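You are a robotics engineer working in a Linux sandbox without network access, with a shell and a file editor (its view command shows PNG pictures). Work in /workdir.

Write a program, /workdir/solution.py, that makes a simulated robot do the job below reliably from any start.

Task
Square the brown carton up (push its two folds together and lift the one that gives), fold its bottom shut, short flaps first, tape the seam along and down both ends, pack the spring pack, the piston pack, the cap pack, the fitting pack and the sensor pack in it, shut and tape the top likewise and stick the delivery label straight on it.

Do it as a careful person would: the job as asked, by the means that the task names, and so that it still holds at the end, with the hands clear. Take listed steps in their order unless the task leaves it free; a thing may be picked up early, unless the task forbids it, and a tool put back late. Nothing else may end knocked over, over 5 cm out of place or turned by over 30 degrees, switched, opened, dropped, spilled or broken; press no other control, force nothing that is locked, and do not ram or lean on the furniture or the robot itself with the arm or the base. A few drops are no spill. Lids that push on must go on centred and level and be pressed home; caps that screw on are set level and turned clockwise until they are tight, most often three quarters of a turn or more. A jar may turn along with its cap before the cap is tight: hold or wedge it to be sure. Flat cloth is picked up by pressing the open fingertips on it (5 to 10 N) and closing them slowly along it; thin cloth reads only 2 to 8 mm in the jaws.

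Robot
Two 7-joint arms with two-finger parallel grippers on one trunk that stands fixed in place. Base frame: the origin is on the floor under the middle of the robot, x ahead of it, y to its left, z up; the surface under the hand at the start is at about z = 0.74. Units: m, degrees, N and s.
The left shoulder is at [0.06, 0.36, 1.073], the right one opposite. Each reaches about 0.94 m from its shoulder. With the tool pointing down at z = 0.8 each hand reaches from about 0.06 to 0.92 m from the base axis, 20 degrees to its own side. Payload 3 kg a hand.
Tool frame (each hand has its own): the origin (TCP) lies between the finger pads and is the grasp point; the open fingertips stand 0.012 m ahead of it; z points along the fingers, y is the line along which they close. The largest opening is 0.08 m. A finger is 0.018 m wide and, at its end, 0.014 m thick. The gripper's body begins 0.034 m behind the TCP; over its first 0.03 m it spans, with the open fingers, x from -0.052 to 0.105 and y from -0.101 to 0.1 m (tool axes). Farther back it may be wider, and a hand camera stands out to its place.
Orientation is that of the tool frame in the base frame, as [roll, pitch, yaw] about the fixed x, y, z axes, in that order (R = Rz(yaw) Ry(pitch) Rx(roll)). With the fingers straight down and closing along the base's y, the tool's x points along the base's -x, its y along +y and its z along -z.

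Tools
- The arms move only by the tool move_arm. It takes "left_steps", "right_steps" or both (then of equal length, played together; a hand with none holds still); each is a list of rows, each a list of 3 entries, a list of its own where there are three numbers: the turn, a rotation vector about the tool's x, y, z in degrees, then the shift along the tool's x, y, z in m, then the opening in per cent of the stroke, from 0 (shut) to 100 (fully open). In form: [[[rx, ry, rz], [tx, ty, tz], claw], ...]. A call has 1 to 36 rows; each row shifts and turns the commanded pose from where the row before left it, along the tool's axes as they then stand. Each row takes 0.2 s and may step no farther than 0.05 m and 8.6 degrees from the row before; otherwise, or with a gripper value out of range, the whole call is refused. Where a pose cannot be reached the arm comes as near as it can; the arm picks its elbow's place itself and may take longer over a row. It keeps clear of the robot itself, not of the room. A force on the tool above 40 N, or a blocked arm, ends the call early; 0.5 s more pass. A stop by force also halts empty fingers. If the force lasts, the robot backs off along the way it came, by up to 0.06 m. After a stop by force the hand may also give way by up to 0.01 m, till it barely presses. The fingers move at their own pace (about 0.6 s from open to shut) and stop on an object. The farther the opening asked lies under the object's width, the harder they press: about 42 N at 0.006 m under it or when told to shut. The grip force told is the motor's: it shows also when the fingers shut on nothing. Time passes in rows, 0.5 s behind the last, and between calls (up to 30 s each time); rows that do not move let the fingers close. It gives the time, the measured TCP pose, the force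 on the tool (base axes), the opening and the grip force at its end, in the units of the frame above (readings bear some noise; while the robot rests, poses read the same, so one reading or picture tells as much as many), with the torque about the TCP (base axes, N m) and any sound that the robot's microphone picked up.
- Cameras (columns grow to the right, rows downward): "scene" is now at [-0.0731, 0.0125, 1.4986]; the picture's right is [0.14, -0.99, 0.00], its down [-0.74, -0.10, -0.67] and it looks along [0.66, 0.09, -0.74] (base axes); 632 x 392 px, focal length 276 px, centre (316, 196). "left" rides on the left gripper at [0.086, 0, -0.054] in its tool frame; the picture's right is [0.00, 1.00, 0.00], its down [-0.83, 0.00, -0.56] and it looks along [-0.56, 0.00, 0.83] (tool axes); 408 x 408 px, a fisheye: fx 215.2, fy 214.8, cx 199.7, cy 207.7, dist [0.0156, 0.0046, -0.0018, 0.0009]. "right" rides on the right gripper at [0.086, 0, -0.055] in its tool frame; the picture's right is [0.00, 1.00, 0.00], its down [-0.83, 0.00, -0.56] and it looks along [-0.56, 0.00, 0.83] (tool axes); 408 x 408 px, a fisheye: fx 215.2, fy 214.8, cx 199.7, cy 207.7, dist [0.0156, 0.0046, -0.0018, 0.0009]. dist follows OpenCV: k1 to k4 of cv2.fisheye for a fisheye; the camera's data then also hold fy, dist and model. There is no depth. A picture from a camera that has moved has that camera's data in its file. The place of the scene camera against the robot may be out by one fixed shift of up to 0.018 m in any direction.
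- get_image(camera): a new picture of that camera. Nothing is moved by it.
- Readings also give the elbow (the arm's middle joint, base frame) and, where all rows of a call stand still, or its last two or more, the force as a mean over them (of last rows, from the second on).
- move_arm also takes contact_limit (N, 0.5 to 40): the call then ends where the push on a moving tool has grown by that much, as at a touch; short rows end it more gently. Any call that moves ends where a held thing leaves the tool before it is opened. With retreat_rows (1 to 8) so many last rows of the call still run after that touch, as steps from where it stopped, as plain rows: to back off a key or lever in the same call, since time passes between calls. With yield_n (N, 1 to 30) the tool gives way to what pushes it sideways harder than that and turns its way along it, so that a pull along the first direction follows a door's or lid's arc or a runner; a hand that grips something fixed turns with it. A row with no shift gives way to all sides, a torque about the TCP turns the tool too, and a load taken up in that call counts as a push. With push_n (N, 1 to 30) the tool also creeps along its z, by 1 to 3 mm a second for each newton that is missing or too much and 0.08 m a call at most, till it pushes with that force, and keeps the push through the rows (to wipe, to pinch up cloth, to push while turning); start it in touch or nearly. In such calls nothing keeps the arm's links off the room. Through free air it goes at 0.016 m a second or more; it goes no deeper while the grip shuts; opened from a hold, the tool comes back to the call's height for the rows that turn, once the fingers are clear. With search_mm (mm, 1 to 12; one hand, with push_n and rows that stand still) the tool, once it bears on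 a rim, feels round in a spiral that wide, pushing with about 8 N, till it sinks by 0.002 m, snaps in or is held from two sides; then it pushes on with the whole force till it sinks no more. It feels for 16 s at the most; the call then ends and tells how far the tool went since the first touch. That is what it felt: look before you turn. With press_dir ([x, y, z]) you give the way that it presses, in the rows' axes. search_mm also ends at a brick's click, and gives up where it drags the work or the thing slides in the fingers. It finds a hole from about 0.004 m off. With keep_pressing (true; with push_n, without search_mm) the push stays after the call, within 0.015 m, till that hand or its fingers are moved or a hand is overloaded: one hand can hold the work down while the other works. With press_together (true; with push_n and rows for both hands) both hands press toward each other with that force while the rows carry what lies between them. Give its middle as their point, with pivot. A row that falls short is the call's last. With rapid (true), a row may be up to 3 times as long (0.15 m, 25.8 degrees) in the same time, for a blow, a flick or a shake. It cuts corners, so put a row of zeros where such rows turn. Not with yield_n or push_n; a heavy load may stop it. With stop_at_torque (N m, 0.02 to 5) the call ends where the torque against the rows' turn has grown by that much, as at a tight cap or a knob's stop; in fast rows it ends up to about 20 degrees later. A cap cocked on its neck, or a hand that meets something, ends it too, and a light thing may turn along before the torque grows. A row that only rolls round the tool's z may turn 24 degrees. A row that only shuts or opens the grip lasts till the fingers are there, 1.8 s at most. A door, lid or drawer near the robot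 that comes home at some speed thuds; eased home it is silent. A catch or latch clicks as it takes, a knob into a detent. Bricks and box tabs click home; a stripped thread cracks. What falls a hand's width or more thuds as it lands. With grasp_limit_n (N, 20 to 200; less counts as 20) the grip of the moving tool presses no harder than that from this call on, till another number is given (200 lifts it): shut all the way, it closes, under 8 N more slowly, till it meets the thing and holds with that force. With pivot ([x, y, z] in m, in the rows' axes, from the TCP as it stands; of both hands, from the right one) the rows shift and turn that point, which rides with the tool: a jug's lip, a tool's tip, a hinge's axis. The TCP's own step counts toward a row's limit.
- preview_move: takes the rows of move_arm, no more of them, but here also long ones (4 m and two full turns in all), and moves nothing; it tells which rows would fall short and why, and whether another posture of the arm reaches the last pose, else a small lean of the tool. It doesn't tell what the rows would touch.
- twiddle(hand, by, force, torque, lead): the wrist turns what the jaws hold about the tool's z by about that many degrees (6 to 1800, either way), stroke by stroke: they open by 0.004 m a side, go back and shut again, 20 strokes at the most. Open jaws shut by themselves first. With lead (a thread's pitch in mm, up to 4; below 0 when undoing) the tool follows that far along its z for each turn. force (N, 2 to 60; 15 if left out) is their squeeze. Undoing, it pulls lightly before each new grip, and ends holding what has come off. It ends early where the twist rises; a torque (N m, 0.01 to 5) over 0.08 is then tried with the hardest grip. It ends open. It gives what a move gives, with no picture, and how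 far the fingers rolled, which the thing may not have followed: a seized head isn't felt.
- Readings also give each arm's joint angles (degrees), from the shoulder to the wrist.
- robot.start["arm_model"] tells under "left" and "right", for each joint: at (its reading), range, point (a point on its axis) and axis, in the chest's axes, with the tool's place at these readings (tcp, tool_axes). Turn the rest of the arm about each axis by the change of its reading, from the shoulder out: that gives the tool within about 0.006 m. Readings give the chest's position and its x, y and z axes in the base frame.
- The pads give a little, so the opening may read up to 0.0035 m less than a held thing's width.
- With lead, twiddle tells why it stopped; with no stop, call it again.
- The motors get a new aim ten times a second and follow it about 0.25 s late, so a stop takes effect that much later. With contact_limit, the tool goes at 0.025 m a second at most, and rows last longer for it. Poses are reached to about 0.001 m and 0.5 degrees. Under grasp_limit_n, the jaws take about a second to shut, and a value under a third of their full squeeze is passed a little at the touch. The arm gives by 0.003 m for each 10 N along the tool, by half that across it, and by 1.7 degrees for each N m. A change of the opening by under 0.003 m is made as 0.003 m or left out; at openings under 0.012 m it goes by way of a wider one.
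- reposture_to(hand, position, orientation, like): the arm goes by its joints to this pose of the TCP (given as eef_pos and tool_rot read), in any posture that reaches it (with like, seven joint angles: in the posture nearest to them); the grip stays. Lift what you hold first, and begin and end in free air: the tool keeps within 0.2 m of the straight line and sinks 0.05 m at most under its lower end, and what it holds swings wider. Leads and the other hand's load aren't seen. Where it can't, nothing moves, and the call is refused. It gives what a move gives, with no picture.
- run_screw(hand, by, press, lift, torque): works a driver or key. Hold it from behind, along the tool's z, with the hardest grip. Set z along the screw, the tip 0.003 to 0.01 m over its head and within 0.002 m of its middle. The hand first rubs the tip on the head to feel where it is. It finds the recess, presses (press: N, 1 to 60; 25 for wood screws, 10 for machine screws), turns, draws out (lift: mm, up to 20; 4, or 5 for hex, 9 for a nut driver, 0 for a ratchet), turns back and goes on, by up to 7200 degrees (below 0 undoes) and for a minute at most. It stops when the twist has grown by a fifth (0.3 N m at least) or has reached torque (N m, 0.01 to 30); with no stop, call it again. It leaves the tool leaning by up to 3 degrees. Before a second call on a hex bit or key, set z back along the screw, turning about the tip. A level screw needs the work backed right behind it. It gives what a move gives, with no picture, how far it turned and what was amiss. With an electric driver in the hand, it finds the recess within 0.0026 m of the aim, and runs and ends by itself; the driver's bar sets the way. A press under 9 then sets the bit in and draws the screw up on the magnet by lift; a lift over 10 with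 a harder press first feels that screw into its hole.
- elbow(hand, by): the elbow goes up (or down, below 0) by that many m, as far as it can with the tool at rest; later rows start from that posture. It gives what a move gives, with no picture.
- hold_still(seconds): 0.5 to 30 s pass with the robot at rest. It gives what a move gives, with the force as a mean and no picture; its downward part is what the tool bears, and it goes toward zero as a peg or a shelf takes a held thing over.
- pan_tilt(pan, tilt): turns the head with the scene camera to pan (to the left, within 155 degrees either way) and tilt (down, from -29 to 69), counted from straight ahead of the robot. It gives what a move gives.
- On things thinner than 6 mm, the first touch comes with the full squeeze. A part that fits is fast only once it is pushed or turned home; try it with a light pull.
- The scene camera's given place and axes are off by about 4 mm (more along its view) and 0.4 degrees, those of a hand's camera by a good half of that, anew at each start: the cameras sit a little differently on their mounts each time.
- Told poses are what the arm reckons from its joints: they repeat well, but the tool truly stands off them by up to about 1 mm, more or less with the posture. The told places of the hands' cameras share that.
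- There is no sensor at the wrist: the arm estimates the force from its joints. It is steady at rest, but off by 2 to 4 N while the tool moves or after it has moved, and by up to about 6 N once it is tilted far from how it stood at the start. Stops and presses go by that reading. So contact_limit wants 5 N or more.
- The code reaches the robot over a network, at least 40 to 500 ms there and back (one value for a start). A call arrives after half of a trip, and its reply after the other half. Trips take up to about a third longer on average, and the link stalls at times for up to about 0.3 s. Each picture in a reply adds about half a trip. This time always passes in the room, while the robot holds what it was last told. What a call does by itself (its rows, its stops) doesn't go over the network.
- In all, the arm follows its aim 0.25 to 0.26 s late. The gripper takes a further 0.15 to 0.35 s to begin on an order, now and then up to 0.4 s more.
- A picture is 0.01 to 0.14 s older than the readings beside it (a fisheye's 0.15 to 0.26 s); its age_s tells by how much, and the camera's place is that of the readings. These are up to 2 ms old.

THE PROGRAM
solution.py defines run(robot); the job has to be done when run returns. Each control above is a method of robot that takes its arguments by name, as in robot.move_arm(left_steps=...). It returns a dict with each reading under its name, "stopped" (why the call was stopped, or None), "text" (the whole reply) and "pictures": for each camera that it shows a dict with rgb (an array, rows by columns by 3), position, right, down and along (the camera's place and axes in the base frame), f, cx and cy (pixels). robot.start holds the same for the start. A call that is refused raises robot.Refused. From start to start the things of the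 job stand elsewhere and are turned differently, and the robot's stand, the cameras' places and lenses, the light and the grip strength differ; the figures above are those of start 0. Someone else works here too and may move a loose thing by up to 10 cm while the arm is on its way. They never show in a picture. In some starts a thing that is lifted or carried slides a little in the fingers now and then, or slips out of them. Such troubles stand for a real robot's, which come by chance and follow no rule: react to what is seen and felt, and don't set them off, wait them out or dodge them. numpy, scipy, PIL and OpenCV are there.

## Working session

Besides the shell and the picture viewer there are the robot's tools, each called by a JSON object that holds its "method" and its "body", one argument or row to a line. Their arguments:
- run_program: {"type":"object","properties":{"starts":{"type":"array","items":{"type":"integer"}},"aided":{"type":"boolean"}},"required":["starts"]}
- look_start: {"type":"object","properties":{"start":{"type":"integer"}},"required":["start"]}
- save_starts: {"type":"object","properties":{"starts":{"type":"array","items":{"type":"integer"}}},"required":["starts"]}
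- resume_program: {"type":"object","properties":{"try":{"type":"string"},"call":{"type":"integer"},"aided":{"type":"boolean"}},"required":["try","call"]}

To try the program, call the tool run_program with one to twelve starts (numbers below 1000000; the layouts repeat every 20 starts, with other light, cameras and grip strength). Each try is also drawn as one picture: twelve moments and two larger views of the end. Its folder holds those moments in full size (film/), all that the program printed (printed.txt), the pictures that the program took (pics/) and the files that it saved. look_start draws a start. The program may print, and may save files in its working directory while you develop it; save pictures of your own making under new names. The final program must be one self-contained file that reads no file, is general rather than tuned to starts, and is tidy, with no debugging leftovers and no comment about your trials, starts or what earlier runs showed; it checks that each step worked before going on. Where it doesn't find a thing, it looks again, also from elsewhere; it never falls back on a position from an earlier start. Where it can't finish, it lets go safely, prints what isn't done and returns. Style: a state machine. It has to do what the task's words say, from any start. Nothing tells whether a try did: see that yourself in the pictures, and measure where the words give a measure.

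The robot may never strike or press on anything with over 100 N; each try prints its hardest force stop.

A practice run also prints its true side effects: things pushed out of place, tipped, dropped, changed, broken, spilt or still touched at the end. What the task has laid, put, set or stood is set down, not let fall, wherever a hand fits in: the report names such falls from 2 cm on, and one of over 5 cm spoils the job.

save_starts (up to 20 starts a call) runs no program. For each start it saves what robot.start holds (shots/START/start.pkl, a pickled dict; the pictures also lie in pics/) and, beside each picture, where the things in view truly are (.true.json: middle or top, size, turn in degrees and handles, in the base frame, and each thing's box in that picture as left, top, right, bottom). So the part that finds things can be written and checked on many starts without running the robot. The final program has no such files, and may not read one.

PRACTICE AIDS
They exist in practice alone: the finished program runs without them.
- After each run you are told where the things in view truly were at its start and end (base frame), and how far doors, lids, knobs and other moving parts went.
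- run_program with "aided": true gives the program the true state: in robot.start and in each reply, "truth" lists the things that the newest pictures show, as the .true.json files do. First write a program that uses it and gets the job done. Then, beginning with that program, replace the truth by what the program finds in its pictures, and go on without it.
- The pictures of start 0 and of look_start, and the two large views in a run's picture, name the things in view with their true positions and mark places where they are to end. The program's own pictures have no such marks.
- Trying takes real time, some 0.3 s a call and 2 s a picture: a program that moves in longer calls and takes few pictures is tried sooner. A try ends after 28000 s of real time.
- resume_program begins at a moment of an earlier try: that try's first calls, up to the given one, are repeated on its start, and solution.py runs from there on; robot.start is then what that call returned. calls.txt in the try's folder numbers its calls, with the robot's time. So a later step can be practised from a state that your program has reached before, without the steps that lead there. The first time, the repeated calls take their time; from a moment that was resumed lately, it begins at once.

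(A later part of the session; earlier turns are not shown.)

```bash
cd /workdir && grep -n "handle" src/00_base.py src/10_vision.py; sed -n '/^def gun_blocks/,/^def leaflet_blocks/p' src/00_base.py; sed -n '/^def find_gun/,/^def find_leaflet/p' src/10_vision.py | head -120; cat build; cat dev/overlay.py
```

```text
src/00_base.py:267:    """Handle, roll and head of the lying tape gun; its spot points from handle to head."""
src/00_base.py:279:    """The gun's red parts, its handle and its roll's hub; flipped (side -1), its plate hides much of them."""
src/00_base.py:282:        handle = gun_blocks(spot)[0].faces()
src/00_base.py:285:        handle = Block(spot, (-0.1535, -0.045), (0.005, 0.027), (0.011, 0.041)).faces()
src/00_base.py:286:        handle[..., 2] += 0.07 * spot.local(handle)[..., 0]
src/00_base.py:287:    return np.vstack([handle, disc_faces(ring)])
src/00_base.py:301:def handle_faces(x, y, yaw, height, pitch):
src/00_base.py:302:    """The handle of a gun that leans on something, about its middle; it slopes down toward the head."""
src/10_vision.py:320:def find_handle(views):
src/10_vision.py:321:    """The middle of the handle of a gun that leans on something, and the way down it; or None."""
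src/10_vision.py:325:    values, quality = search(red, handle_faces, seeds, (0.025, 0.025, 18, 0.025, 20))
def gun_blocks(spot):
    """Handle, roll and head of the lying tape gun; its spot points from handle to head."""
    return (Block(spot, (-0.1535, -0.022), (-0.027, -0.005), (0.014, 0.044)),
            Block(spot, (-0.016, 0.09), (-0.043, 0.063), (0, 0.058)),
            Block(spot, (0.09, 0.155), (-0.063, -0.015), (0, 0.058)))


def disc_faces(ring):
    """Fills a ring of twelve points."""
    return [[ring[i], ring[i + 1], ring[10 - i], ring[11 - i]] for i in range(5)]


def gun_faces(spot, side=1):
    """The gun's red parts, its handle and its roll's hub; flipped (side -1), its plate hides much of them."""
    if side > 0:
        ring = [spot.point(0.034 + 0.0355 * cos(a), 0.01 + 0.0355 * sin(a), 0.057) for a in range(0, 360, 30)]
        handle = gun_blocks(spot)[0].faces()
    else:
        ring = [spot.point(0.034 + 0.0355 * cos(a), -0.01 - 0.0355 * sin(a), 0.052) for a in np.linspace(20, 160, 12)]
        handle = Block(spot, (-0.1535, -0.045), (0.005, 0.027), (0.011, 0.041)).faces()
        handle[..., 2] += 0.07 * spot.local(handle)[..., 0]
    return np.vstack([handle, disc_faces(ring)])


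def edgewise_gun_faces(spot, side):
    """Handle and roll of the gun when it stands on its edge, its plate to the left (1) or right (-1)."""
    lying = Spot(0, 0, 0)
    low, high = ([lying.point(0.036 + 0.053 * cos(a), 0.01 + 0.053 * sin(a), height) for a in range(0, 360, 30)]
                 for height in (0.005, 0.053))
    rim = [[low[i - 1], low[i], high[i], high[i - 1]] for i in range(12)]
    faces = np.vstack([gun_blocks(lying)[0].faces(), rim, disc_faces(low), disc_faces(high)]) - lying.point(0, 0, 0.029)
    pitch, height = (6.7, 0.045) if side > 0 else (20.6, 0.049)
    return faces @ (turn(Z, spot.yaw) @ turn(Y, -pitch) @ turn(X, 90 * side)).T + spot.point(0, 0, height)


def handle_faces(x, y, yaw, height, pitch):
    """The handle of a gun that leans on something, about its middle; it slopes down toward the head."""
    bar = Block(Spot(0, 0, 0), span(0.131), span(0.026), span(0.026)).faces() - TABLE * Z
    return bar @ (turn(Z, yaw) @ turn(Y, pitch)).T + vec(x, y, TABLE + height)


def lying_faces(spot, skew):
    """The open sleeve on its front wall, the side walls at the skew angle to it."""
    rise = -spot.left * WIDTH * cos(skew) + Z * (WIDTH * sin(skew) + CARD)
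    low = [spot.point(0, s * (LENGTH / 2 + CARD), 0.001) for s in (1, -1)]
    corners = [low[0], low[1], low[1] + rise, low[0] + rise]
    half = spot.along * SLEEVE / 2
    return np.array([[a - half, a + half, b + half, b - half] for a, b in zip(corners, corners[1:] + corners[:1])])


class Standing(NamedTuple):
    """The standing carton; flap angles count from vertical (0) inward to shut (90)."""
    spot: Spot
    upright: bool
    skew: float = 90.0
    left: float = 0.0
    right: float = 0.0
    near: float = 0.0
    far: float = 0.0

    def is_splayed(self):
        return max(self.left, self.right) < -25

    def faces(self):
        spot = self.spot
        across = (WIDTH / 2 + CARD) * (spot.along * cos(self.skew) + spot.left * sin(self.skew))
        half = (LENGTH / 2 + CARD) * spot.along
        corners = [spot.point() + a * half + b * across for a, b in ((-1, 1), (1, 1), (1, -1), (-1, -1))]
        faces = [corners] if self.upright else []
        for k, angle in enumerate((self.left, self.far, self.right, self.near)):
            a, b = corners[k], corners[(k + 1) % 4]
            edge = unit(b - a)
            crease = Z * (HINGE[self.upright] + CARD * max(0, sin(angle)) - SHORT_DROP * (k % 2))
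            flap = FLAP * (Z * cos(angle) + vec(edge[1], -edge[0], 0) * sin(angle))
            first, last = a + crease + CARD * edge, b + crease - CARD * edge
            faces += [[a, b, b + crease, a + crease], [first, last, last + flap, first + flap]]
        return np.array(faces)


def bounds(spot, faces):
    """The block, in the axes of a spot, that holds all the faces."""
    local = spot.local(faces.reshape(-1, 3))
    return Block(spot, *zip(local.min(0), local.max(0)))


def find_gun(views, guess=None):
    """The gun's spot (or None), the side on which it lies, and whether it stands on its edge instead."""
    def attempt(side, edgewise):
        shaded = layers(views, View.tape if edgewise else View.red)
        faces = edgewise_gun_faces if edgewise else gun_faces

        def seeds():
            plan = plan_view(layers(views, View.red), 0.04)
            places = [Spot(x, y, yaw).shifted(-along * heading(yaw)) for x, y in peaks(plan, 0.05, 3)
                      for yaw in range(-180, 180, 15) for along in (0.034, -0.1)]
            plan = blur(plan_view(shaded, 0.04), 4)
            return sorted(places, key=lambda s: -read_plan(plan, np.array([s.point(0.034), s.point(-0.1)])).min())[:10]
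        spot, quality = best_spot(shaded, lambda s: faces(s, side), guess, seeds, (0.02, 0.02, 18))
        return quality, (spot, side, edgewise)
    fits = [attempt(1, False)]
    if fits[0][0] < 0.85:
        fits += [attempt(-1, False), attempt(1, True), attempt(-1, True)]
    return max(fits, key=lambda f: f[0])[1]


def find_handle(views):
    """The middle of the handle of a gun that leans on something, and the way down it; or None."""
    red = layers(views, View.red)
    seeds = [(x, y, yaw, height, 30) for height in (0.06, 0.1, 0.14, 0.18)
             for x, y in peaks(plan_view(red, height), 0.05, 2) for yaw in range(0, 360, 30)]
    values, quality = search(red, handle_faces, seeds, (0.025, 0.025, 18, 0.025, 20))
    if quality < 0.6:
        return None
    x, y, yaw, height, pitch = values
    return vec(x, y, TABLE + height), leaning(heading(yaw), 90 - pitch) * math.copysign(1, pitch)


def find_label(views, allowed, guess=None):
    """The label on its feeder: a bright sheet with a dark surround."""
    bright = layers(views, View.bright)

    def seeds():
        surround = blur(plan_view(layers(views, View.dark), FEEDER[2]), 8)
        plan = np.sqrt(blur(plan_view(bright, FEEDER[2]), 6) * surround) * allowed
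        return [(x + dx, y, yaw) for x, y in peaks(plan, 0.08, 2) for dx in (-0.03, 0) for yaw in (-30, 0, 30)]
    return best_spot(bright, lambda s: label_block(s, FEEDER[2]).faces(), guess, seeds, (0.025, 0.025, 18))[0]


def find_label_on(views, guess, height):
    """The label where it sticks on the card."""
    white = layers(views, lambda view: 1 - view.card())
    return best_spot(white, lambda s: label_block(s, height).faces(), guess, list, (0.025, 0.025, 18))[0]


def find_held_label(views, hand):
    """How far the label has slid and turned in the hand, as (across, out, twist); None if it is not seen."""
    seeds = itertools.product((-0.015, 0, 0.015), (0, 0.015), (-15, 0, 15))
    model = functools.partial(held_label_faces, hand)
    slip, quality = search(layers(views, View.white), model, seeds, (0.012, 0.012, 12))
    return slip if quality > 0.6 else None


def pack_places(patches, pack, allowed):
    """The likeliest places of a pack: where a patch of its colour stands out."""
    plan = plan_view(patches, pack.floor + 0.7 * pack.height)
    return list(peaks((plan - blur(plan, pack.length / CELL)) * allowed, pack.length, 3))


def find_pack(views, ways, allowed):
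    """Of the ways in which a pack may lie, the one that the views show, with its spot; or None.

    Seen aslant, two ways can look alike; then the first one is taken.
    """
    def attempt(pack, patches):
        def seeds():
            return [(x, y, yaw) for x, y in pack_places(patches, pack, allowed) for yaw in range(0, 180, 30)]
        spot, quality = best_spot(patches, lambda s: pack.at(s).block().faces(), pack.spot, seeds, (0.018, 0.018, 18))
        if spot and pack.spot:
            spot = spot._replace(yaw=pack.spot.yaw + wrap(spot.yaw - pack.spot.yaw, 180))
        return quality, pack.at(spot)
    colour, on_card, fits = ways[0].colour, ways[0].floor > 0, []
    for growth in (0,) if on_card or colour == WHITE else (0, FAINT_GROWTH):
        patches = layers(views, lambda view: view.pack(colour, on_card, growth))
        fits += [attempt(way, patches) for way in ways]
        quality, pack = max(fits, key=lambda f: f[0] + 0.1 * (f[1].height == ways[0].height))
        if quality > 0.85:
            break
    return pack if pack.spot else None


def find_packed(view, ways, box, others):
    """Likewise for a pack in the box, among others whose labels are as white as it may be."""
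    view = copy.copy(view)
    for other in others:
        if ways[0].colour == WHITE or other.floor > ways[0].top - 0.01:
            view.hide(other.block().faces(), 0)
    inside = (abs(box.local(ground(0))[..., :2]) < vec(LENGTH, WIDTH) / 2).all(-1)
    pack = find_pack([view], ways, inside)
    return pack if pack and (abs(box.local(pack.spot.point())[:2]) < vec(LENGTH, WIDTH) / 2).all() else None


def tape_cover(views, box, upright):
    """How much of the far end, the seam and the near end the views show to be taped."""
    top, end = HINGE[upright] + CARD, LENGTH / 2 + CARD
    stretches = (((end, top - 0.04), (end, top - 0.02), box.along), ((0.102, top), (-0.11, top), Z),
                 ((-end, top - 0.012), (-end, top - 0.04), -box.along))
    shares = []
    for first, last, normal in stretches:
        points = np.array([[box.point(along, left, height) for left in (-0.008, 0, 0.008)]
                           for along, height in np.linspace(first, last, 20)])
        taped = [sample(view.tape() * view.free, view.project(points)) > 0.4
                 for view in views if (view.eye - points.mean((0, 1))) @ normal > 0]
        shares.append(np.mean(np.any(taped, 0)))
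    return shares


def find_carton(views, faces, guess, shapes, spread):
    """Fits the carton's spot and some angles, of which the first set is the likeliest.

    Returns the spot, the angles and the fit's quality.
    """
    card = layers(views, View.card)

    def model(x, y, yaw, *angles):
        return faces(Spot(x, y, yaw), *angles)
#!/usr/bin/env python3
"""./build final | ./build [resume=RUN:CALL] [halt=EXPR] [trouble=N] [extra=FILE]"""
import sys,glob,base64,re
src='\n\n'.join(open(f).read().strip('\n')+'\n' for f in sorted(glob.glob('/workdir/src/*.py')))
if 'final' not in sys.argv:
    o=dict(a.split('=',1) for a in sys.argv[1:]); res=''
    if 'resume' in o:
        r,c=o['resume'].split(':'); d,=glob.glob(f'/workdir/runs/{r}*'); res=base64.b64encode(open(f'{d}/snap{int(c):03d}.pkl','rb').read()).decode()
    states=sorted(set(re.findall(r'(?:return|else) self\.(\w+)(?= if|\n)',src[src.index('class Job'):]))&set(re.findall(r'    def (\w+)\(self\):',src))|{'survey'})
    src+=f"\n\nSTATES={states}\nMAX_TROUBLE={o.get('trouble',3)}\nHALT={'lambda name,job: '+o['halt'] if 'halt' in o else None}\nRESUME='{res}'\nFIRST={o.get('state')!r}\n"+open('/workdir/dev/overlay.py').read()
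    if 'extra' in o: src+=open(o['extra']).read()
    print(states)
compile(src,'solution.py','exec'); open('/workdir/solution.py','w').write(src)


# ======================================================= development overlay
import base64, builtins, pickle, sys, time, traceback
np.set_printoptions(linewidth=250, suppress=True, precision=4)
_log = open('log.txt', 'w', buffering=1)
_st = dict(n=0, t0=time.time(), job=None, tr={})
def log(*a): builtins.print(*a, file=_log)
def print(*a):
    log('!!!!', *a); builtins.print(f"[{_st['n']}]", ' '.join(map(str, a))[:150])
def _plain(o):
    if isinstance(o, tuple) and hasattr(o, '_fields'): return ('@', type(o).__name__, [_plain(x) for x in o])
    if isinstance(o, (tuple, list)): return type(o)(_plain(x) for x in o)
    if type(o) is dict: return {k: _plain(v) for k, v in o.items()}
    return o
def _rich(o):
    if isinstance(o, tuple) and len(o) == 3 and isinstance(o[0], str) and o[0] == '@': return globals()[o[1]](*[_rich(x) for x in o[2]])
    if isinstance(o, (tuple, list)): return type(o)(_rich(x) for x in o)
    if type(o) is dict: return {k: _rich(v) for k, v in o.items()}
    return o
def _f(v, k=1, d=0): return '(' + ','.join('%.*f' % (d, x * k) for x in v) + ')'
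def _truth(r):
    out = []
    for t in r.get('truth') or []:
        n = t['name'].replace('brown carton', 'C').replace(' flap', '').replace(' pack', '').replace('bottom', 'B').replace('top', 'T').replace(' ', '_')
        if 'now' in t: v, s = vec(t['now']) / 1.5, '%.0f' % t['now']
        else: v, s = vec(*[x * 700 for x in t.get('centre', (0, 0, 0))], t.get('yaw') or 0, t.get('tilt') or 0), _f(t.get('centre', ()), 1000) + 'y%.0f' % (t.get('yaw') or 0) + ('t%.0f' % t['tilt'] if t.get('tilt') else '')
        if n not in _st['tr'] or abs(v - _st['tr'][n]).max() > 1:
            _st['tr'][n] = v; out.append(n + '=' + s)
    return ' '.join(out)
_KNOWN = None
class Proxy:
    def __init__(s, robot): s._r = robot; s.start = robot.start; s.Refused = robot.Refused
    def __getattr__(s, name):
        def call(**kw):
            fr = [f for f in traceback.extract_stack() if f.name not in ('call', '<lambda>', '<genexpr>', 'move', 'play', 'lead', 'lead_both', 'run', '_run', 'state', 'wrapped') and 'solution' in f.filename]
            where = '>'.join(f.name for f in fr[1:]) + ':%d' % fr[0].lineno if fr else ''
            _st['n'] += 1
            try: r = getattr(s._r, name)(**kw)
            except s.Refused as e: log(_st['n'], name, where, 'REFUSED', e); raise
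            line = '%d %.0fs %s %s' % (_st['n'], r.get('time_s', -1), '' if name == 'move_arm' else name + ' ' + kw.get('camera', ''), where)
            job = _st['job']
            for h in HANDS:
                if h + '_steps' in kw or kw.get('hand') == h:
                    p = Pose(vec(*r[h + '_eef_pos']), Rotation.from_euler('xyz', r[h + '_tool_rot'], degrees=True).as_matrix())
                    d = deviation(job.arms.aims[h], p); q = vec(*r[h + '_joint angles'])
                    m = np.minimum(q - vec(-164, -99, -164, 6, -164, -33, -209), vec(164, 99, 164, 174, 164, 179, 119) - q)
                    line += ' %s%s' % (h[0].upper(), _f(p.at, 1000))
                    if np.linalg.norm(r[h + '_ft_force']) > 3.5: line += 'F' + _f(r[h + '_ft_force'])
                    if d[0] > .002 or d[1] > 1.5: line += ' miss%.0f/%.0f' % (d[0] * 1000, d[1])
                    if r[h + '_gripper_force'] > 5: line += ' o%.1f/%.0fN' % (r[h + '_opening'] * 1000, r[h + '_gripper_force'])
                    if m.min() < 6 or d[0] > .012: line += ' q' + _f(q)
            if r.get('stopped'): line += ' STOP ' + r['stopped'][:110]
            extra = {k: v for k, v in r.items() if k not in s.start and k not in ('truth', 'pictures') and not any(w in k for w in ('mean', 'allow a turn', 'taken', 'stops so far', 'stopped in'))}
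            if extra: line += ' ' + str(extra)[:220]
            log(line, _truth(r))
            return r
        return call
def _draw(tag, views, faces):
    ims = []
    for view in views[-4:]:
        im = cv2.resize(np.clip(view.picture['rgb'] * 1.25 * (0.6 + 0.4 * view.free[..., None]), 0, 255).astype(np.uint8), None, fx=1.5, fy=1.5, interpolation=cv2.INTER_CUBIC)
        for f in faces:
            for o in view.project(np.concatenate([f[:, :, None], edge_points(f, 6)], 2)).reshape(len(f), -1, 2):
                cv2.polylines(im, [np.round((o * 1.5 + .25) * 16).astype(np.int32)], True, (0, 255, 255), 1, cv2.LINE_AA, 4)
        ims.append(im[:560])
    cv2.imwrite('f%03d_%s.jpg' % (_st['n'], tag), np.hstack(ims)[..., ::-1])
def _wrap(owner, name, after):
    get, put = (owner.get, owner.__setitem__) if isinstance(owner, dict) else (lambda n: getattr(owner, n), lambda n, v: setattr(owner, n, v))
    inner = get(name)
    def wrapped(*a, **k):
        r = inner(*a, **k); after(r, *a, **k); return r
    put(name, wrapped)
def _sp(s): return 'None' if s is None else '(%.0f,%.0f)y%.1f' % (s.x * 1000, s.y * 1000, s.yaw)
G = globals()
_wrap(G, 'find_carton', lambda r, views, faces, *a: (log('   SEE carton', _sp(r[0]), _f(r[1], 1, 1), 'q%.2f' % r[2]), _draw('carton', views, [faces(r[0], *r[1])])))
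_wrap(G, 'find_pack', lambda r, views, ways, *a: (log('   SEE', ways[0].name, _sp(r and r.spot), r and r.height), len(views) == 1 and _draw('pack_' + ways[0].name[:3], views, [r.block().faces()] if r else [])))
_wrap(G, 'find_gun', lambda r, views, *a: (log('   SEE gun', _sp(r[0]), r[1:]), _st['n'] > 20 and _draw('gun', views[-2:], [(edgewise_gun_faces if r[2] else gun_faces)(*r[:2])] if r[0] else [])))
_wrap(G, 'find_label', lambda r, views, *a: (log('   SEE label', _sp(r)), len(views) == 1 and _draw('label', views, [label_block(r, FEEDER[2]).faces()] if r else [])))
_wrap(G, 'find_label_on', lambda r, views, g, h: (log('   SEE stuck label', _sp(r), 'goal', _sp(g)), _draw('stuck', views, [label_block(r, h).faces()] if r else [])))
_wrap(G, 'tape_cover', lambda r, views, *a: (log('   SEE tape', _f(r, 1, 2)), _draw('tape', views, [])))
_wrap(Scene, 'survey', lambda r, s, views: (log('   SURVEY', r, _sp(s.leaflet), *[_sp(x) for x in (s.opening, s.work, s.taping)]), s.gun and s.label and _draw('survey', views, [p.block().faces() for p in s.packs.values() if p.spot] + [s.carton[1], gun_faces(s.gun), label_block(s.label, FEEDER[2]).faces()])))
def _keep(views, arms, *hands):
    for h, v in zip(hands, views):
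        pic = dict(v.picture, rgb=cv2.imencode('.png', v.picture['rgb'])[1])
        pickle.dump((pic, _plain([arms.pose(h), arms.pose(HANDS[1 - HANDS.index(h)])]), arms.casts[h]), open('v%03d%s.pkl' % (_st['n'], h[0]), 'wb'))
_wrap(Arms, 'look', _keep)
class Halt(BaseException): pass
def shot(name):
    r = _st['job'].arms.robot.get_image(camera='scene')
    cv2.imwrite('f%03d_%s.jpg' % (_st['n'], name), cv2.resize(r['pictures']['scene']['rgb'], None, fx=2, fy=2, interpolation=cv2.INTER_CUBIC)[..., ::-1])
def _state(name):
    inner = getattr(Job, name)
    def state(job):
        log('==== %s (call %d, real %.0f s)' % (name, _st['n'], time.time() - _st['t0']))
        if HALT and HALT(name, job): raise Halt
        d = dict(state=name, n=_st['n'], job={k: v for k, v in vars(job).items() if k not in ('arms', 'scene')}, scene=vars(job.scene),
                 arms={k: v for k, v in vars(job.arms).items() if k not in ('robot', 'reading')})
        pickle.dump(_plain(d), open('snap%03d.pkl' % _st['n'], 'wb'))
        try: return inner(job)
        except Trouble:
            shot('trouble'); _st['troubles'] = _st.get('troubles', 0) + 1
            if _st['troubles'] > MAX_TROUBLE: print('HALT', sys.exc_info()[1]); raise Halt
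            raise
    state.__name__ = name
    setattr(Job, name, state)
for _n in STATES: _state(_n)
def run(robot):
    job = _st['job'] = Job(Proxy(robot)); first = job.survey
    if RESUME:
        d = pickle.loads(base64.b64decode(RESUME)); d0 = d['job']['box']; d = _rich(d)
        vars(job).update(d['job']); vars(job.scene).update(d['scene']); vars(job.arms).update(d['arms'])
        job.packed = job.packed or []; job.box = job.box and len(d0[2]) == 6 and job.box._replace(far=job.box.near) or job.box
        if not isinstance(job.scene.leaflet, Spot): f = job.scene.leaflet; job.scene.leaflet = Spot(f[0], (f[1] + f[2]) / 2, 0)
        for h in HANDS: job.arms.resync(h)
        job.entries.clear(); first = getattr(job, FIRST or d['state']); _st['n'] = d['n']
    try: job.run(first)
    except Halt: print('halted')
    except Exception: print(traceback.format_exc()[-150:]); log(traceback.format_exc())
    print('real %.0f s' % (time.time() - _st['t0']))
_wrap(G, 'find_held_label', lambda r, views, hand: (log('   SEE held label', r), _draw('held', views, [held_label_faces(hand, *r)] if r is not None else [])))
```

```bash
cd /workdir && ./lg 088_start225 170 215 2>&1 | cut -c1-230 | head -90; ./lg 088_start224 455 490 2>&1 | cut -c1-230 | head -70
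```

```text
# /workdir/runs/088_start225
 SEE carton (557,-225)y-0.1 (87.2,-42.0,-46.7,47.8,48.5) q0.74
==== shut (call 172, real 699 s)
173 358s travel:2071 L(512,-31,946)F(-1,3,-5) R(557,-209,1024) o0.0/29N
174 359s :2072 L(512,-80,946)F(0,5,-4) R(557,-208,974) o0.0/31N
175 362s :2073 R(557,-210,918)F(-1,2,8) miss4/0 o0.0/30N C_right_B=83 C_left_B=83
176 363s bear_down:2074 R(557,-209,916)F(-1,2,9) miss4/1 o0.0/30N
177 364s bear_down:2074 R(557,-209,913)F(-1,1,6) miss3/0 o0.0/30N C_back_wall=92 C_right_B=87 C_left_B=87 C_right_wall=88 C_left_wall=88
178 366s bear_down:2074 R(556,-209,910)F(-2,1,5) o0.0/30N C_right_B=89 C_left_B=89
179 367s bear_down:2074 R(556,-209,908)F(-3,1,11) miss4/1 o0.0/30N C_left_B=91
180 372s :2075 L(512,-177,957)F(1,9,1) miss3/0 C=(552,-309,871)y0t90 C_back_B=61
181 374s :2076 R(556,-276,976)F(-0,4,-1) o0.0/30N C_left_B=87
182 375s :2077 L(512,-183,944)F(-0,4,3) miss4/0 C_back_B=82 C_left_B=89
!!!! Trouble in state shut: the left flap got away
184 376s release:1737 L(512,-162,962) R(556,-298,996) o0.0/30N C=(551,-305,871)y0t90 C_back_B=45 C_left_B=84 C_back_T=2
185 381s go>travel:1737 L(501,261,1100) C=(552,-308,871)y0t90 C_left_B=82 C_back_B=34
186 386s go>travel:1737 R(500,-501,1100)
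187 387s go>travel:1737 L(501,260,1100)
==== inspect (call 187, real 754 s)
188 390s go_both>travel:2035 L(470,-121,1140)F(2,2,-4) R(469,-328,1140)
189 392s reposture_to ease>reposture:2035 L(470,-121,1140)F(2,2,-5)
 SEE carton (555,-229)y-0.4 (89.1,34.2,59.9,88.7,89.7) q0.72
==== splay (call 192, real 768 s)
193 398s go_both>travel:1999 L(468,-125,1140)F(2,2,-4) R(468,-333,1140)
194 400s reposture_to ease>reposture:1999 L(468,-125,1140)F(2,1,-4)
 SEE carton (555,-228)y-0.8 (89.6,34.7,60.4,83.2,89.2) q0.72
198 407s go_both>travel:1999 L(590,-147,1027) R(519,-310,1027)
199 410s lead_by_flaps:1999 L(591,-146,983)F(2,2,1) R(518,-309,982) C_back_B=42 C_left_B=84
200 412s grip>jaws:1999 L(590,-146,983)F(4,0,-2) o0.0/31N R(518,-309,982) o0.0/28N C_back_B=34 C_left_B=82
!!!! Trouble in state splay: the jaws did not close on what they were to hold
202 413s release:1737 L(590,-146,1012) o0.0/31N R(518,-309,1012) o0.0/28N
203 416s go>travel:1737 L(500,260,1100)
204 419s go>travel:1737 R(499,-501,1100)
205 420s go>travel:1737 L(500,260,1100)
==== splay (call 205, real 809 s)
206 423s go_both>travel:1999 L(469,-123,1140) R(467,-330,1140)
 SEE carton (555,-229)y-0.6 (89.3,34.1,60.1,88.5,89.9) q0.72
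210 431s go_both>travel:1999 L(591,-148,1027) R(519,-310,1026)
211 433s lead_by_flaps:1999 L(590,-148,983) R(518,-310,982) C_back_B=43 C_left_B=84
212 435s grip>jaws:1999 L(591,-148,982) o0.0/32N R(518,-310,981) o0.0/32N C_back_B=34 C_left_B=82
!!!! Trouble in state splay: the jaws did not close on what they were to hold
214 436s release:1737 L(591,-148,1012) o0.0/32N R(519,-310,1011) o0.0/31N
215 440s go>travel:1737 L(501,260,1099)
# /workdir/runs/088_start224
455 1035s roll:2236 R(654,-176,1043)F(2,3,14) miss5/1 o22.0/34N {'heard': 'rip, rip'} red_tape_gun=(677,-171,1004)y19t90 C_front_T=90
456 1039s :2237 L(596,-134,872) red_tape_gun=(677,-171,1004)y17t89
457 1041s :2239 L(596,-133,860)F(-1,1,16) miss7/0
458 1049s roll:2240 R(397,-272,1022) miss2/0 o22.0/34N {'heard': 'rip, rip, rip, rip'} red_tape_gun=(434,-262,998)y20t90
459 1050s roll:2240 R(379,-279,1016) o22.0/34N red_tape_gun=(418,-268,995)y20t90
460 1053s roll:2241 R(301,-307,893) miss3/0 o22.0/34N red_tape_gun=(344,-295,904)y20t90
461 1056s roll:2242 R(311,-304,861)F(-8,-2,1) miss3/1 o22.0/34N {'heard': 'rip, rip'} C=(636,-274,792)y-159t90 sensor=(618,-204,803)y-69 red_tape_gun=(354,-292,872)y20t90
462 1060s roll:2243 R(369,-284,953) o22.0/34N red_tape_gun=(408,-272,932)y20t90
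463 1062s :2245 R(418,-415,953) o22.0/34N {'heard': 'snap'} red_tape_gun=(457,-404,932)y20t90
464 1063s :2246 L(596,-134,902)
465 1067s return_gun:2247 R(677,-382,962) o22.0/34N red_tape_gun=(700,-377,923)y19t90
466 1069s return_gun>skim:2247 R(672,-402,950) miss165/77 o0.0/17N q(-68,62,69,95,-8,74,42) STOP row 6 (right hand): the held thing left the tool red_tape_gun=(700,-343,813)y-47t90
!!!! Trouble in state tape: row 6 (right hand): the held thing left the tool
468 1070s release:1737 L(590,-118,927) R(677,-424,968) o0.0/17N
469 1074s go>travel:1737 L(499,261,1101)
470 1078s go>travel:1737 R(499,-500,1100)
471 1079s go>travel:1737 L(500,260,1100)
==== restore_gun (call 471, real 2003 s)
472 1081s go>travel:2174 R(659,-448,936)
 SEE gun None (1, False)
475 1087s go>travel:2174 R(629,-478,1097)
 SEE gun None (1, False)
478 1098s go>travel:2174 R(780,-419,1067)
 SEE gun None (1, False)
481 1113s go>travel:2174 R(688,-199,1107)
 SEE gun None (1, False)
!!!! Trouble in state restore_gun: the tape gun was not found
485 1128s release:1737 L(500,260,1100) R(688,-199,1107)
486 1129s go>travel:1737 L(500,260,1100)
487 1132s go>travel:1737 R(501,-501,1101)
488 1133s go>travel:1737 L(500,260,1101)
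==== restore_gun (call 488, real 2094 s)
489 1135s go>travel:2174 R(660,-449,938)
```

```bash
cd /workdir && ls runs/088_start225 | grep carton | head -30; for r in runs/088_*; do echo $r $(grep "SEE carton" $r/log.txt | sed 's/.*q//' | sort -n | awk '{a[NR]=$1} END{print a[1],a[2],a[int(NR/2)],a[NR]}'); done; sed -n '/^def find_carton/,$p' src/10_vision.py; sed -n '1,215p' src/10_vision.py
```

```text
f099_carton.jpg
f108_carton.jpg
f119_carton.jpg
f129_carton.jpg
f139_carton.jpg
f152_carton.jpg
f162_carton.jpg
f172_carton.jpg
f192_carton.jpg
f197_carton.jpg
f209_carton.jpg
f221_carton.jpg
f233_carton.jpg
runs/088_start212 0.71 0.75 0.91 0.97
runs/088_start213 0.68 0.74 0.96 1.00
runs/088_start214 0.68 0.73 0.96 1.00
runs/088_start215 0.71 0.74 0.97 1.00
runs/088_start216 0.70 0.73 0.98 0.99
runs/088_start217 0.64 0.64 0.92 0.98
runs/088_start218 0.77 0.78 0.98 1.00
runs/088_start219 0.71 0.74 0.96 0.99
runs/088_start222 0.77 0.81 0.93 1.00
runs/088_start224 0.72 0.72 0.95 1.00
runs/088_start225 0.71 0.72 0.74 0.99
runs/088_start231 0.70 0.72 0.93 0.99
def find_carton(views, faces, guess, shapes, spread):
    """Fits the carton's spot and some angles, of which the first set is the likeliest.

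    Returns the spot, the angles and the fit's quality.
    """
    card = layers(views, View.card)

    def model(x, y, yaw, *angles):
        return faces(Spot(x, y, yaw), *angles)

    def centred(x, y, yaw, angles):
        middle = model(0, 0, yaw, *angles).mean((0, 1))
        return x - middle[0], y - middle[1], yaw, *angles
    reach = vec(0.024, 0.024, 8, *spread)
    best = search(card, model, [(*guess, *shapes[0])], reach)
    if best[1] < 0.8:
        seeds = [centred(x, y, guess.yaw + turned, angles) for x, y in peaks(plan_view(card, 0.06), 0.2, 1)
                 for turned in range(-80, 90, 20) for angles in shapes]
        best = max(best, search(card, model, seeds + [(*guess, *angles) for angles in shapes], 1.6 * reach),
                   key=lambda f: f[1])
    values, quality = fit(card, model, best[0], reach / 4)
    return Spot(*values[:3]), values[3:], quality


def table_area(views):
    """The cells of the level grid that lie on the table: the hull of all that has its colour."""
    table = (plan_view(layers(views, View.table), 0) > 0.5).astype(np.uint8)
    table = cv2.morphologyEx(table, cv2.MORPH_OPEN, np.ones((5, 5)))
    _, labels, stats, _ = cv2.connectedComponentsWithStats(table)
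    i, j = np.nonzero((stats[labels, cv2.CC_STAT_AREA] > 600) & (table > 0))
    area = np.zeros_like(table)
    if len(i):
        cv2.fillConvexPoly(area, cv2.convexHull(np.column_stack([j, i])), 1)
    return area


def find_leaflet(views, area):
    """The spot of the leaflet's foot, pointing away from the robot; or None."""
    paper = cv2.morphologyEx((plan_view(layers(views, View.paper), 0) * area > 0.5).astype(np.uint8),
                             cv2.MORPH_OPEN, np.ones((2, 3)))
    count, labels, stats, _ = cv2.connectedComponentsWithStats(paper)
    wide = [k for k in range(1, count) if stats[k, cv2.CC_STAT_WIDTH] * CELL > 0.25
            and stats[k, cv2.CC_STAT_HEIGHT] * CELL > 0.08]
    if not wide:
        return None
    sheet = labels == max(wide, key=lambda k: stats[k, cv2.CC_STAT_AREA])
    columns = np.flatnonzero(sheet.any(0))
    feet = np.column_stack([GROUND_X[sheet.argmax(0)[columns]], GROUND_Y[columns], np.zeros(len(columns))])

    def on_line(spot):
        return feet[abs(spot.local(feet)[:, 0]) < 0.006]
    line = max((Spot(x, y, yaw) for x, y, _ in feet[::3] for yaw in range(-25, 26)), key=lambda s: len(on_line(s)))
    return Spot(*on_line(line)[:, :2].mean(0), line.yaw)

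# ------------------------------------------------------------------ vision

FAINT_GROWTH = 15                       # pixels by which a patch may grow into its faint edges


def ramp(values, zero, one):
    return np.clip((values - zero) / (one - zero), 0, 1).astype(np.float32)


def blur(image, sigma):
    return cv2.GaussianBlur(image.astype(np.float32), (0, 0), sigma)


def sample(image, pixels):
    pixels = pixels.astype(np.float32).reshape(len(pixels), -1, 2)
    return cv2.remap(image.astype(np.float32), pixels, None, cv2.INTER_LINEAR, borderValue=0)


def edge_points(faces, count=10):
    """Points along the edges of the faces, as faces x edges x count x 3."""
    share = ((np.arange(count) + 0.5) / count)[:, None]
    return faces[:, :, None] * (1 - share) + np.roll(faces, -1, 1)[:, :, None] * share


class View:
    """A picture of a hand camera, with the hand's own parts masked out."""

    def __init__(self, picture, hand_pose):
        self.picture = picture
        self.eye = np.array(picture["position"])
        self.axes = np.column_stack([picture[axis] for axis in ("right", "down", "along")])
        red, green, blue = np.moveaxis(np.log(blur(picture["rgb"], 0.8) + 2), -1, 0)
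        self.warm, self.green = red - blue, green - (red + blue) / 2
        self.light = (red + green + blue) / 3
        rows, columns = np.indices(red.shape)
        self.free = np.hypot(columns - picture["cx"], rows - picture["cy"]) < 1.07 * picture["f"]
        self.hide(hand_faces(hand_pose, finger_parts(hand_pose.opening) + [HAND_PARTS[0]]), 6)
        self.free[int(picture["cy"] + 0.68 * picture["f"]):] = False

    def project(self, points):
        x, y, z = np.moveaxis((points - self.eye) @ self.axes, -1, 0)
        radius = np.hypot(x, y) + 1e-9
        angle = np.arctan2(radius, z)
        bend = np.minimum(angle, 1.5) ** 2
        scale = angle * np.polyval([*self.picture["dist"][::-1], 1], bend) / radius
        return np.stack([self.picture["cx"] + self.picture["f"] * x * scale,
                         self.picture["cy"] + self.picture["fy"] * y * scale], -1)

    def silhouette(self, faces):
        mask = np.zeros(self.warm.shape, np.uint8)
        corners = np.concatenate([faces[:, :, None], edge_points(faces, 6)], 2)
        ahead = ((faces - self.eye) @ self.axes[:, 2] > 0).any(1)
        for outline in self.project(corners).reshape(len(faces), -1, 2)[ahead]:
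            cv2.fillPoly(mask, [np.round(outline * 16).astype(np.int32)], 1, shift=4)
        return mask

    def hide(self, faces, margin=2):
        self.free = self.free & (cv2.dilate(self.silhouette(faces), np.ones((2 * margin + 1,) * 2)) == 0)

    def confine(self, points):
        """Hides all but the close neighbourhood of the points."""
        pixels = self.project(points).round().astype(int)
        columns, rows = pixels[((pixels >= 0) & (pixels < self.free.shape[::-1])).all(1)].T
        mask = np.zeros(self.free.shape, np.uint8)
        mask[rows, columns] = 1
        self.free = self.free & (cv2.dilate(mask, np.ones((9, 9))) > 0)

    def table_cast(self):
        """The table's colour in this camera, found as the commonest one beside the card's."""
        pixels = self.project(ground(0))
        seen = sample(self.free, pixels) > 0.99
        warm, green = (sample(blur(c, 1.5), pixels)[seen] for c in (self.warm, self.green))
        guesses = np.arange(-0.4, 0.6, 0.005)
        votes = [sum(math.sqrt(np.sum(abs(warm - g - offset) < 0.025)) for offset in (0, 0, CARD_COLOUR[0]))
                 for g in guesses]
        table = abs(warm - guesses[np.argmax(votes)]) < 0.04
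        return np.median(warm[table]), np.median(green[table])

    def balance(self, cast):
        """Counts colour and lightness from the table's."""
        self.warm = self.warm - cast[0]
        self.green = self.green - cast[1]
        table = self.free & (self.table() > 0.5)
        self.light = self.light - np.median(self.light[table if table.sum() > 500 else self.free])
        return self

    def table(self):
        return ramp(np.hypot(blur(self.warm, 1), blur(self.green, 1)), 0.08, 0.02)

    def card(self):
        """How much each pixel is card; at the edges, as its share in the mix with what lies behind."""
        shade, rgb = ramp(self.warm, 0.04, 0.3), blur(self.picture["rgb"], 0.6)
        cores = [cv2.erode(core.astype(np.float32), np.ones((size, size)))
                 for core, size in ((shade > 0.7, 3), (shade < 0.4, 7))]
        inner, outer = (blur(rgb * core[..., None], 3) / (blur(core, 3)[..., None] + 1e-6) for core in cores)
        tint = inner - outer * (inner * outer).sum(-1, keepdims=True) / ((outer ** 2).sum(-1, keepdims=True) + 1)
        share = np.clip((rgb * tint).sum(-1) / ((inner * tint).sum(-1) + 1), 0, 1)
        at_edge = (sum(cores) == 0) & (np.minimum(blur(cores[0], 3), blur(cores[1], 3)) > 0.004)
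        return np.where(at_edge, share, shade)

    def tape(self):
        return ramp(self.warm, 0.42, 0.56)

    def dark(self):
        return ramp(self.light, -0.35, -1.0) * ramp(self.warm, 0.0, -0.1)

    def bright(self):
        return ramp(self.light, -0.1, 0.3) * ramp(self.warm, 0.05, -0.05)

    def paper(self):
        return ramp(blur(self.warm, 1), -0.02, -0.06) * ramp(blur(self.warm, 1), -0.2, -0.15)

    def white(self):
        return (ramp(self.warm, -0.01, -0.12) * ramp(self.warm, -0.34, -0.24)
                * ramp(self.green, 0.12, 0.06) * ramp(self.light, -1.1, -0.8))

    def tinted(self, colour, on_card=False):
        """How much each pixel is of the colour, from 0 to 1; shaded card is itself rather warm."""
        least, full = 0.12, 0.6
        if on_card and colour[0] > 0:
            least = np.interp(self.light, [-1.0, -0.4], [0.5, 0.28])
            full = least + 0.3
        strength = math.hypot(*colour)
        along = (self.warm * colour[0] + self.green * colour[1]) / strength
        across = abs(self.warm * colour[1] - self.green * colour[0]) / strength
        return ramp(along / strength, least, full) * ramp(across - 0.12 * along, 0.14, 0.06)

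    def red(self):
        return self.tinted(RED)

    def pack(self, colour, on_card=False, growth=0):
        """The patches of a pack's colour, with the white labels inside them filled in.

        They grow by so many pixels into what has the colour faintly, as the thin rim of a far pack has.
        """
        if colour == WHITE:
            return self.white()
        tint = self.tinted(colour, on_card)
        if on_card and colour[0] > 0:       # on the box's dark floor, colour bleeds outward and grain looks warm
            glow = tint * np.exp(self.light)
            tint = tint * ramp(glow / (cv2.dilate(glow, np.ones((9, 9))) + 1e-6), 0.3, 0.6)
            _, labels, stats, _ = cv2.connectedComponentsWithStats((tint > 0.45).astype(np.uint8))
            tint = tint * ((stats[labels, cv2.CC_STAT_AREA] > 40) & (labels > 0))
        core = ((tint > 0.55) & self.free).astype(np.uint8)
        faint = (tint > (0.36 if colour[0] > 0 else 0.2)) & self.free
        for _ in range(growth):
            core = cv2.dilate(core, np.ones((3, 3))) & faint
        filled = np.zeros_like(core)
        outlines, _ = cv2.findContours(cv2.morphologyEx(core, cv2.MORPH_CLOSE, np.ones((7, 7))),
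                                       cv2.RETR_EXTERNAL, cv2.CHAIN_APPROX_SIMPLE)
        for hull in map(cv2.convexHull, outlines):
            if cv2.contourArea(hull) < 0.3 * self.picture["f"] ** 2:
                cv2.fillConvexPoly(filled, hull, 1)
        return np.maximum(blur(filled, 0.8), tint * cv2.dilate(filled, np.ones((7, 7))))


def layers(views, shade):
    """The views, each with a shade made of it."""
    return [(view, shade(view)) for view in views]


CELL = 0.004
GROUND_X, GROUND_Y = np.arange(0.28, 1.15, CELL), np.arange(-0.85, 0.55, CELL)


def ground(height):
    """A level grid of points over the table."""
    x, y = np.meshgrid(GROUND_X, GROUND_Y, indexing="ij")
    return np.stack([x, y, np.full_like(x, TABLE + height)], -1)


def plan_view(shaded, height):
    """The shades laid on a level grid, nearer views counting more."""
    points = ground(height)
    total, weights = 0, 1e-6
    for view, shade in shaded:
        pixels = view.project(points)
        weight = (sample(view.free, pixels) > 0.99) / np.linalg.norm(points - view.eye, axis=-1) ** 6
        total = total + weight * sample(shade, pixels)
        weights = weights + weight
    return (total / weights).astype(np.float32)


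def read_plan(plan, points):
    return sample(plan, (points[:, 1::-1] - (GROUND_Y[0], GROUND_X[0])) / CELL)


def peaks(plan, size, count):
    """The middles of the strongest patches of about that size."""
    cells = int(size / CELL) | 1
    plan = blur(cv2.blur(plan, (cells, cells)), 2)
    for _ in range(count):
        i, j = np.unravel_index(plan.argmax(), plan.shape)
        if plan[i, j] < 0.03:
            return
        yield GROUND_X[i], GROUND_Y[j]
        plan[max(0, i - cells // 2):i + cells // 2, max(0, j - cells // 2):j + cells // 2] = 0


def trace(view, shade, model, values, reach, offsets):
    """For the model's outline in a view: edge strength across it, and how it moves with the values."""
    faces = model(*values)
    pixels = view.project(edge_points(faces))
    tangent = np.gradient(pixels, axis=2).reshape(-1, 2)
    pixels = pixels.reshape(-1, 2)
    length = np.linalg.norm(tangent, axis=1) + 1e-9
    normal = tangent[:, ::-1] * vec(1, -1) / length[:, None]
    inside = sample(view.silhouette(faces), pixels[:, None] + vec(-2, 2)[:, None] * normal[:, None])
    normal *= np.sign(inside[:, 0] - inside[:, 1])[:, None]
    clear = sample(view.free, pixels[:, None] + vec(-3, 0, 3)[:, None] * normal[:, None]).min(1) > 0.99
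    used = clear & (abs(inside[:, 0] - inside[:, 1]) > 0.8)
    if not used.any():
        return np.zeros((0, len(offsets))), np.zeros((0, len(values))), np.zeros(0)
    lines = pixels[used, None] + offsets[:, None] * normal[used, None]
    step = [sample(shade, lines + side * 1.8 * normal[used, None]) for side in (-1, 1)]
```

View /workdir/runs/088_start225/f192_carton.jpg

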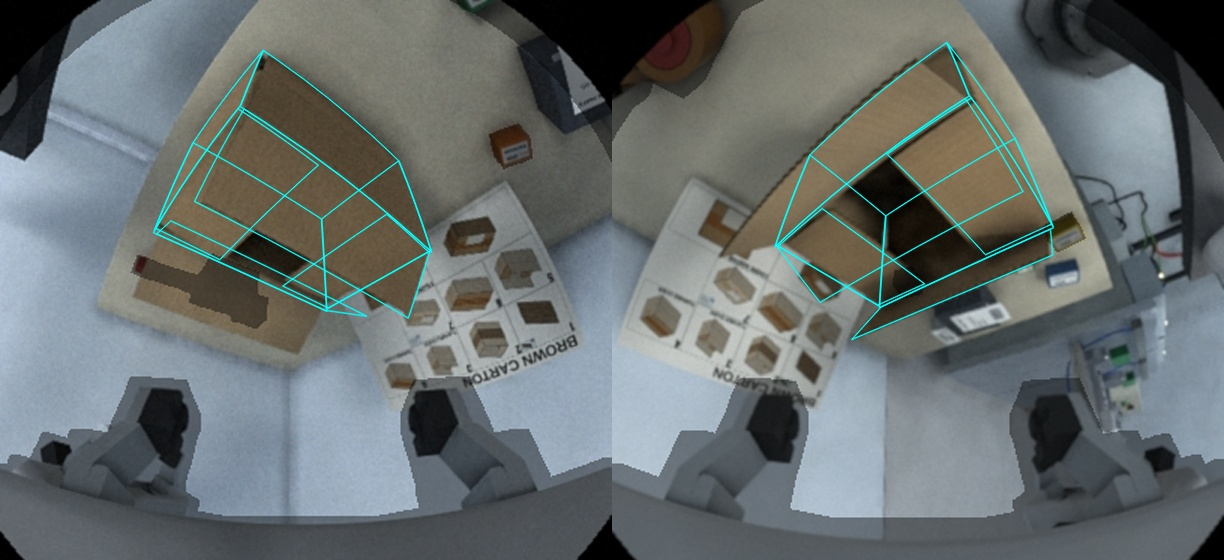

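```bash
cd /workdir && sed -n 215,275p src/10_vision.py; cat dev/vl.py; grep -B1 -A0 "SEE carton" runs/088_start217/log.txt | grep "SEE carton" | head -40
```

```text
    step = [sample(shade, lines + side * 1.8 * normal[used, None]) for side in (-1, 1)]
    strength = np.clip(step[0] - step[1], 0, 1) * sample(view.free, lines)
    motion = [20 * ((view.project(edge_points(model(*(values + nudge / 20)))).reshape(-1, 2) - pixels) * normal).sum(1)
              for nudge in np.diag(reach)]
    return strength, np.array(motion).T[used], length[used]


def along_rows(table, offsets, wanted):
    """Each row of the table, whose columns belong to the offsets, read at the wanted offset."""
    place = np.interp(wanted, offsets, np.linspace(0, len(offsets) - 1.001, len(offsets)))
    rows, low = np.arange(len(table)), place.astype(int)
    return table[rows, low] * (low + 1 - place) + table[rows, low + 1] * (place - low)


def settle(strength, motion, weight, gaps, width):
    """The change of all values at once that draws the outline onto the edges close to it."""
    change = np.zeros(motion.shape[1])
    damping = 0.02 * weight.sum()
    for _ in range(6):
        left = gaps - (motion @ change)[:, None]
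        pull = strength * np.exp(-(left / width) ** 2 / 2)
        weighted = motion.T * weight / (pull.sum(1) + 1)
        change += np.linalg.solve(weighted * pull.sum(1) @ motion + damping * np.eye(len(change)),
                                  weighted @ (pull * left).sum(1) - damping * change)
    return np.clip(change, -1, 1)


def fit(shaded, model, guess, reach, levels=5):
    """Moves a model's outline onto the edges of a shade, in ever finer searches.

    The first three values (x, y, yaw) are searched together, further ones each by itself.
    Returns the values and the share of the outline that lies on an edge.
    """
    values, reach = vec(*guess), vec(*reach)
    offsets = np.arange(-40, 40.1, 0.5)
    steps = np.linspace(-1, 1, 7)
    groups = [[0, 1, 2]] + [[k] for k in range(3, len(values))]
    quality = 0.0
    for level in range(levels):
        narrowed = reach * vec(*[0.5] * 3, *[0.7] * (len(values) - 3)) ** level
        traces = [trace(view, shade, model, values, narrowed, offsets) for view, shade in shaded]
        strength, motion, weight = (np.concatenate(part) for part in zip(*traces))
        if weight.sum() < 25:
            return values, 0.0
        width = max(0.5, abs(motion[:, :2]).max() / 6)
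        smooth = cv2.GaussianBlur(strength.astype(np.float32), (41, 1), 2 * width)
        change = np.zeros(len(values))
        for group in groups:
            trials = np.tile(change, (len(steps) ** len(group), 1))
            trials[:, group] = list(itertools.product(steps, repeat=len(group)))
            score = along_rows(smooth, offsets, trials @ motion.T) @ weight
            change = trials[np.argmax(score - 0.002 * weight.sum() * (trials ** 2).sum(1))]
        change += settle(strength, motion, weight, offsets - (motion @ change)[:, None], width + 1)
        values += change * narrowed
        on_outline = along_rows(cv2.dilate(strength, np.ones((1, 3))), offsets, motion @ change)
        quality = ramp(on_outline, 0.1, 0.45) @ weight / weight.sum()
    return values, quality


def search(shaded, model, seeds, reach):
    """The best fit from many first guesses."""
import sys,glob,pickle,time
for f in ('00_base','10_vision','20_poses','30_arms','40_scene','50_job'): exec(compile(open(f'/workdir/src/{f}.py').read(),f,'exec'))
np.set_printoptions(linewidth=250,suppress=True,precision=3)
def _rich(o):
    if isinstance(o, tuple) and len(o) == 3 and isinstance(o[0], str) and o[0] == '@': return globals()[o[1]](*[_rich(x) for x in o[2]])
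    if isinstance(o, (tuple, list)): return type(o)(_rich(x) for x in o)
    if type(o) is dict: return {k: _rich(v) for k, v in o.items()}
    return o
def load(run,*calls):
    out=[]
    for c in calls:
        for f in sorted(glob.glob(f'/workdir/runs/{run}/v{c:03d}?.pkl')):
            pic,poses,cast=pickle.load(open(f,'rb')); me,other=_rich(poses)
            v=View(dict(pic,rgb=cv2.imdecode(pic['rgb'],1)),me); v.hide(hand_faces(other,HAND_PARTS)); out.append(v.balance(cast))
    return out
def snap(run,c): return _rich(pickle.load(open(f'/workdir/runs/{run}/snap{c:03d}.pkl','rb')))
def draw(path,views,faces,k=1.5):
    ims=[]
    for view in views:
        im=cv2.resize(np.clip(view.picture['rgb']*1.25*(0.6+0.4*view.free[...,None]),0,255).astype(np.uint8),None,fx=k,fy=k,interpolation=cv2.INTER_CUBIC)
        for f in faces:
            for o in view.project(np.concatenate([f[:,:,None],edge_points(f,6)],2)).reshape(len(f),-1,2):
                cv2.polylines(im,[np.round((o*k+(k-1)/2)*16).astype(np.int32)],True,(0,255,255),1,cv2.LINE_AA,4)
        ims.append(im[:int(374*k)])
    cv2.imwrite(path,np.hstack(ims)[...,::-1])
def sp(s): return 'None' if s is None else '(%.0f,%.0f)y%.1f'%(s.x*1000,s.y*1000,s.yaw)
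   SEE carton (626,-113)y-21.2 (-0.5) q0.97
   SEE carton (606,-91)y-11.5 (-0.5) q0.98
   SEE carton (602,-85)y-8.8 (-0.5) q0.95
   SEE carton (601,-83)y-7.5 (-0.6) q0.94
   SEE carton (601,-82)y-7.3 (-0.7) q0.93
   SEE carton (599,-83)y-7.3 (9.9) q0.94
   SEE carton (597,-98)y-7.9 (69.2) q0.93
   SEE carton (584,-180)y-0.3 (72.4,3.0,3.0,2.9,1.8) q0.94
   SEE carton (582,-176)y-0.5 (88.2,-41.9,-43.0,-0.9,4.2) q0.70
   SEE carton (587,-182)y1.5 (86.0,-43.7,-42.1,5.2,49.1) q0.64
   SEE carton (587,-182)y1.8 (85.9,-43.2,-42.3,-0.5,48.3) q0.64
   SEE carton (586,-181)y2.1 (86.2,-42.5,-42.2,2.3,48.0) q0.66
   SEE carton (584,-177)y2.7 (84.1,-42.8,-46.1,46.7,50.5) q0.72
   SEE carton (583,-178)y2.5 (86.3,47.3,45.3,86.0,79.5) q0.90
   SEE carton (599,-197)y20.1 (87.2,48.8,44.0,86.0,79.7) q0.87
   SEE carton (600,-196)y22.1 (85.5,126.9,87.6,90.0,93.0) q0.78
   SEE carton (581,-176)y-1.0 (86.0,51.5,53.3,91.9,90.7) q0.80
   SEE carton (580,-177)y-1.3 (91.4,3.7,2.7,2.0,4.0) q0.96
   SEE carton (580,-179)y-0.9 (91.3,-43.2,-40.1,1.8,4.2) q0.94
   SEE carton (578,-181)y-1.2 (91.1,-44.0,-39.7,2.3,2.5) q0.94
   SEE carton (578,-181)y-1.2 (91.1,-43.6,-39.8,1.3,3.0) q0.94
   SEE carton (584,-178)y-0.9 (90.9,-43.2,-40.0,3.1,43.2) q0.92
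   SEE carton (579,-180)y-0.9 (91.8,-43.6,-39.6,44.6,42.2) q0.91
   SEE carton (579,-181)y-0.5 (92.4,49.7,42.5,90.5,92.3) q0.94
   SEE carton (599,-198)y20.2 (92.6,49.1,42.1,89.9,92.3) q0.95
   SEE carton (603,-195)y20.4 (93.0,100.1,101.1,90.0,94.4) q0.86
   SEE carton (581,-177)y-0.1 (92.8,116.6,103.7,90.0,96.6) q0.83
   SEE carton (580,-176)y-0.6 (92.4,116.7,95.0,90.0,92.5) q0.87
```

```bash
cd /workdir && grep -n -B6 "q0.64" runs/088_start217/log.txt | cut -c1-200 | head -24; ls runs/088_start217 | grep carton | head -14
```

```text
266-180 310s  :2059 R(647,-176,1022) C=(585,-266,871)y2t90 C_right_B=45 C_right_wall=87 C_back_wall=93 C_left_wall=87
267-==== inspect (call 180, real 605 s)
268-181 313s  see_box>see_carton>go_both>travel:2035 L(496,-72,1141)F(-0,2,4) R(493,-278,1140) 
269-182 314s  see_box>see_carton>look:2035 L(496,-72,1141)F(-0,2,4) R(494,-278,1140) 
270-183 -1s get_image left see_box>see_carton>look:2035 
271-184 -1s get_image right see_box>see_carton>look:2035 
272:   SEE carton (587,-182)y1.5 (86.0,-43.7,-42.1,5.2,49.1) q0.64
273-185 320s  see_box>see_carton>go_both>travel:2035 L(548,-45,1140) R(459,-232,1140) 
274-186 320s  see_box>see_carton>look:2035 L(548,-45,1140) R(459,-232,1140) 
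275-187 -1s get_image left see_box>see_carton>look:2035 
276-188 -1s get_image right see_box>see_carton>look:2035 
277:   SEE carton (587,-182)y1.8 (85.9,-43.2,-42.3,-0.5,48.3) q0.64
f093_carton.jpg
f102_carton.jpg
f111_carton.jpg
f120_carton.jpg
f129_carton.jpg
f140_carton.jpg
f150_carton.jpg
f161_carton.jpg
f174_carton.jpg
f184_carton.jpg
f188_carton.jpg
f192_carton.jpg
f202_carton.jpg
f220_carton.jpg
```

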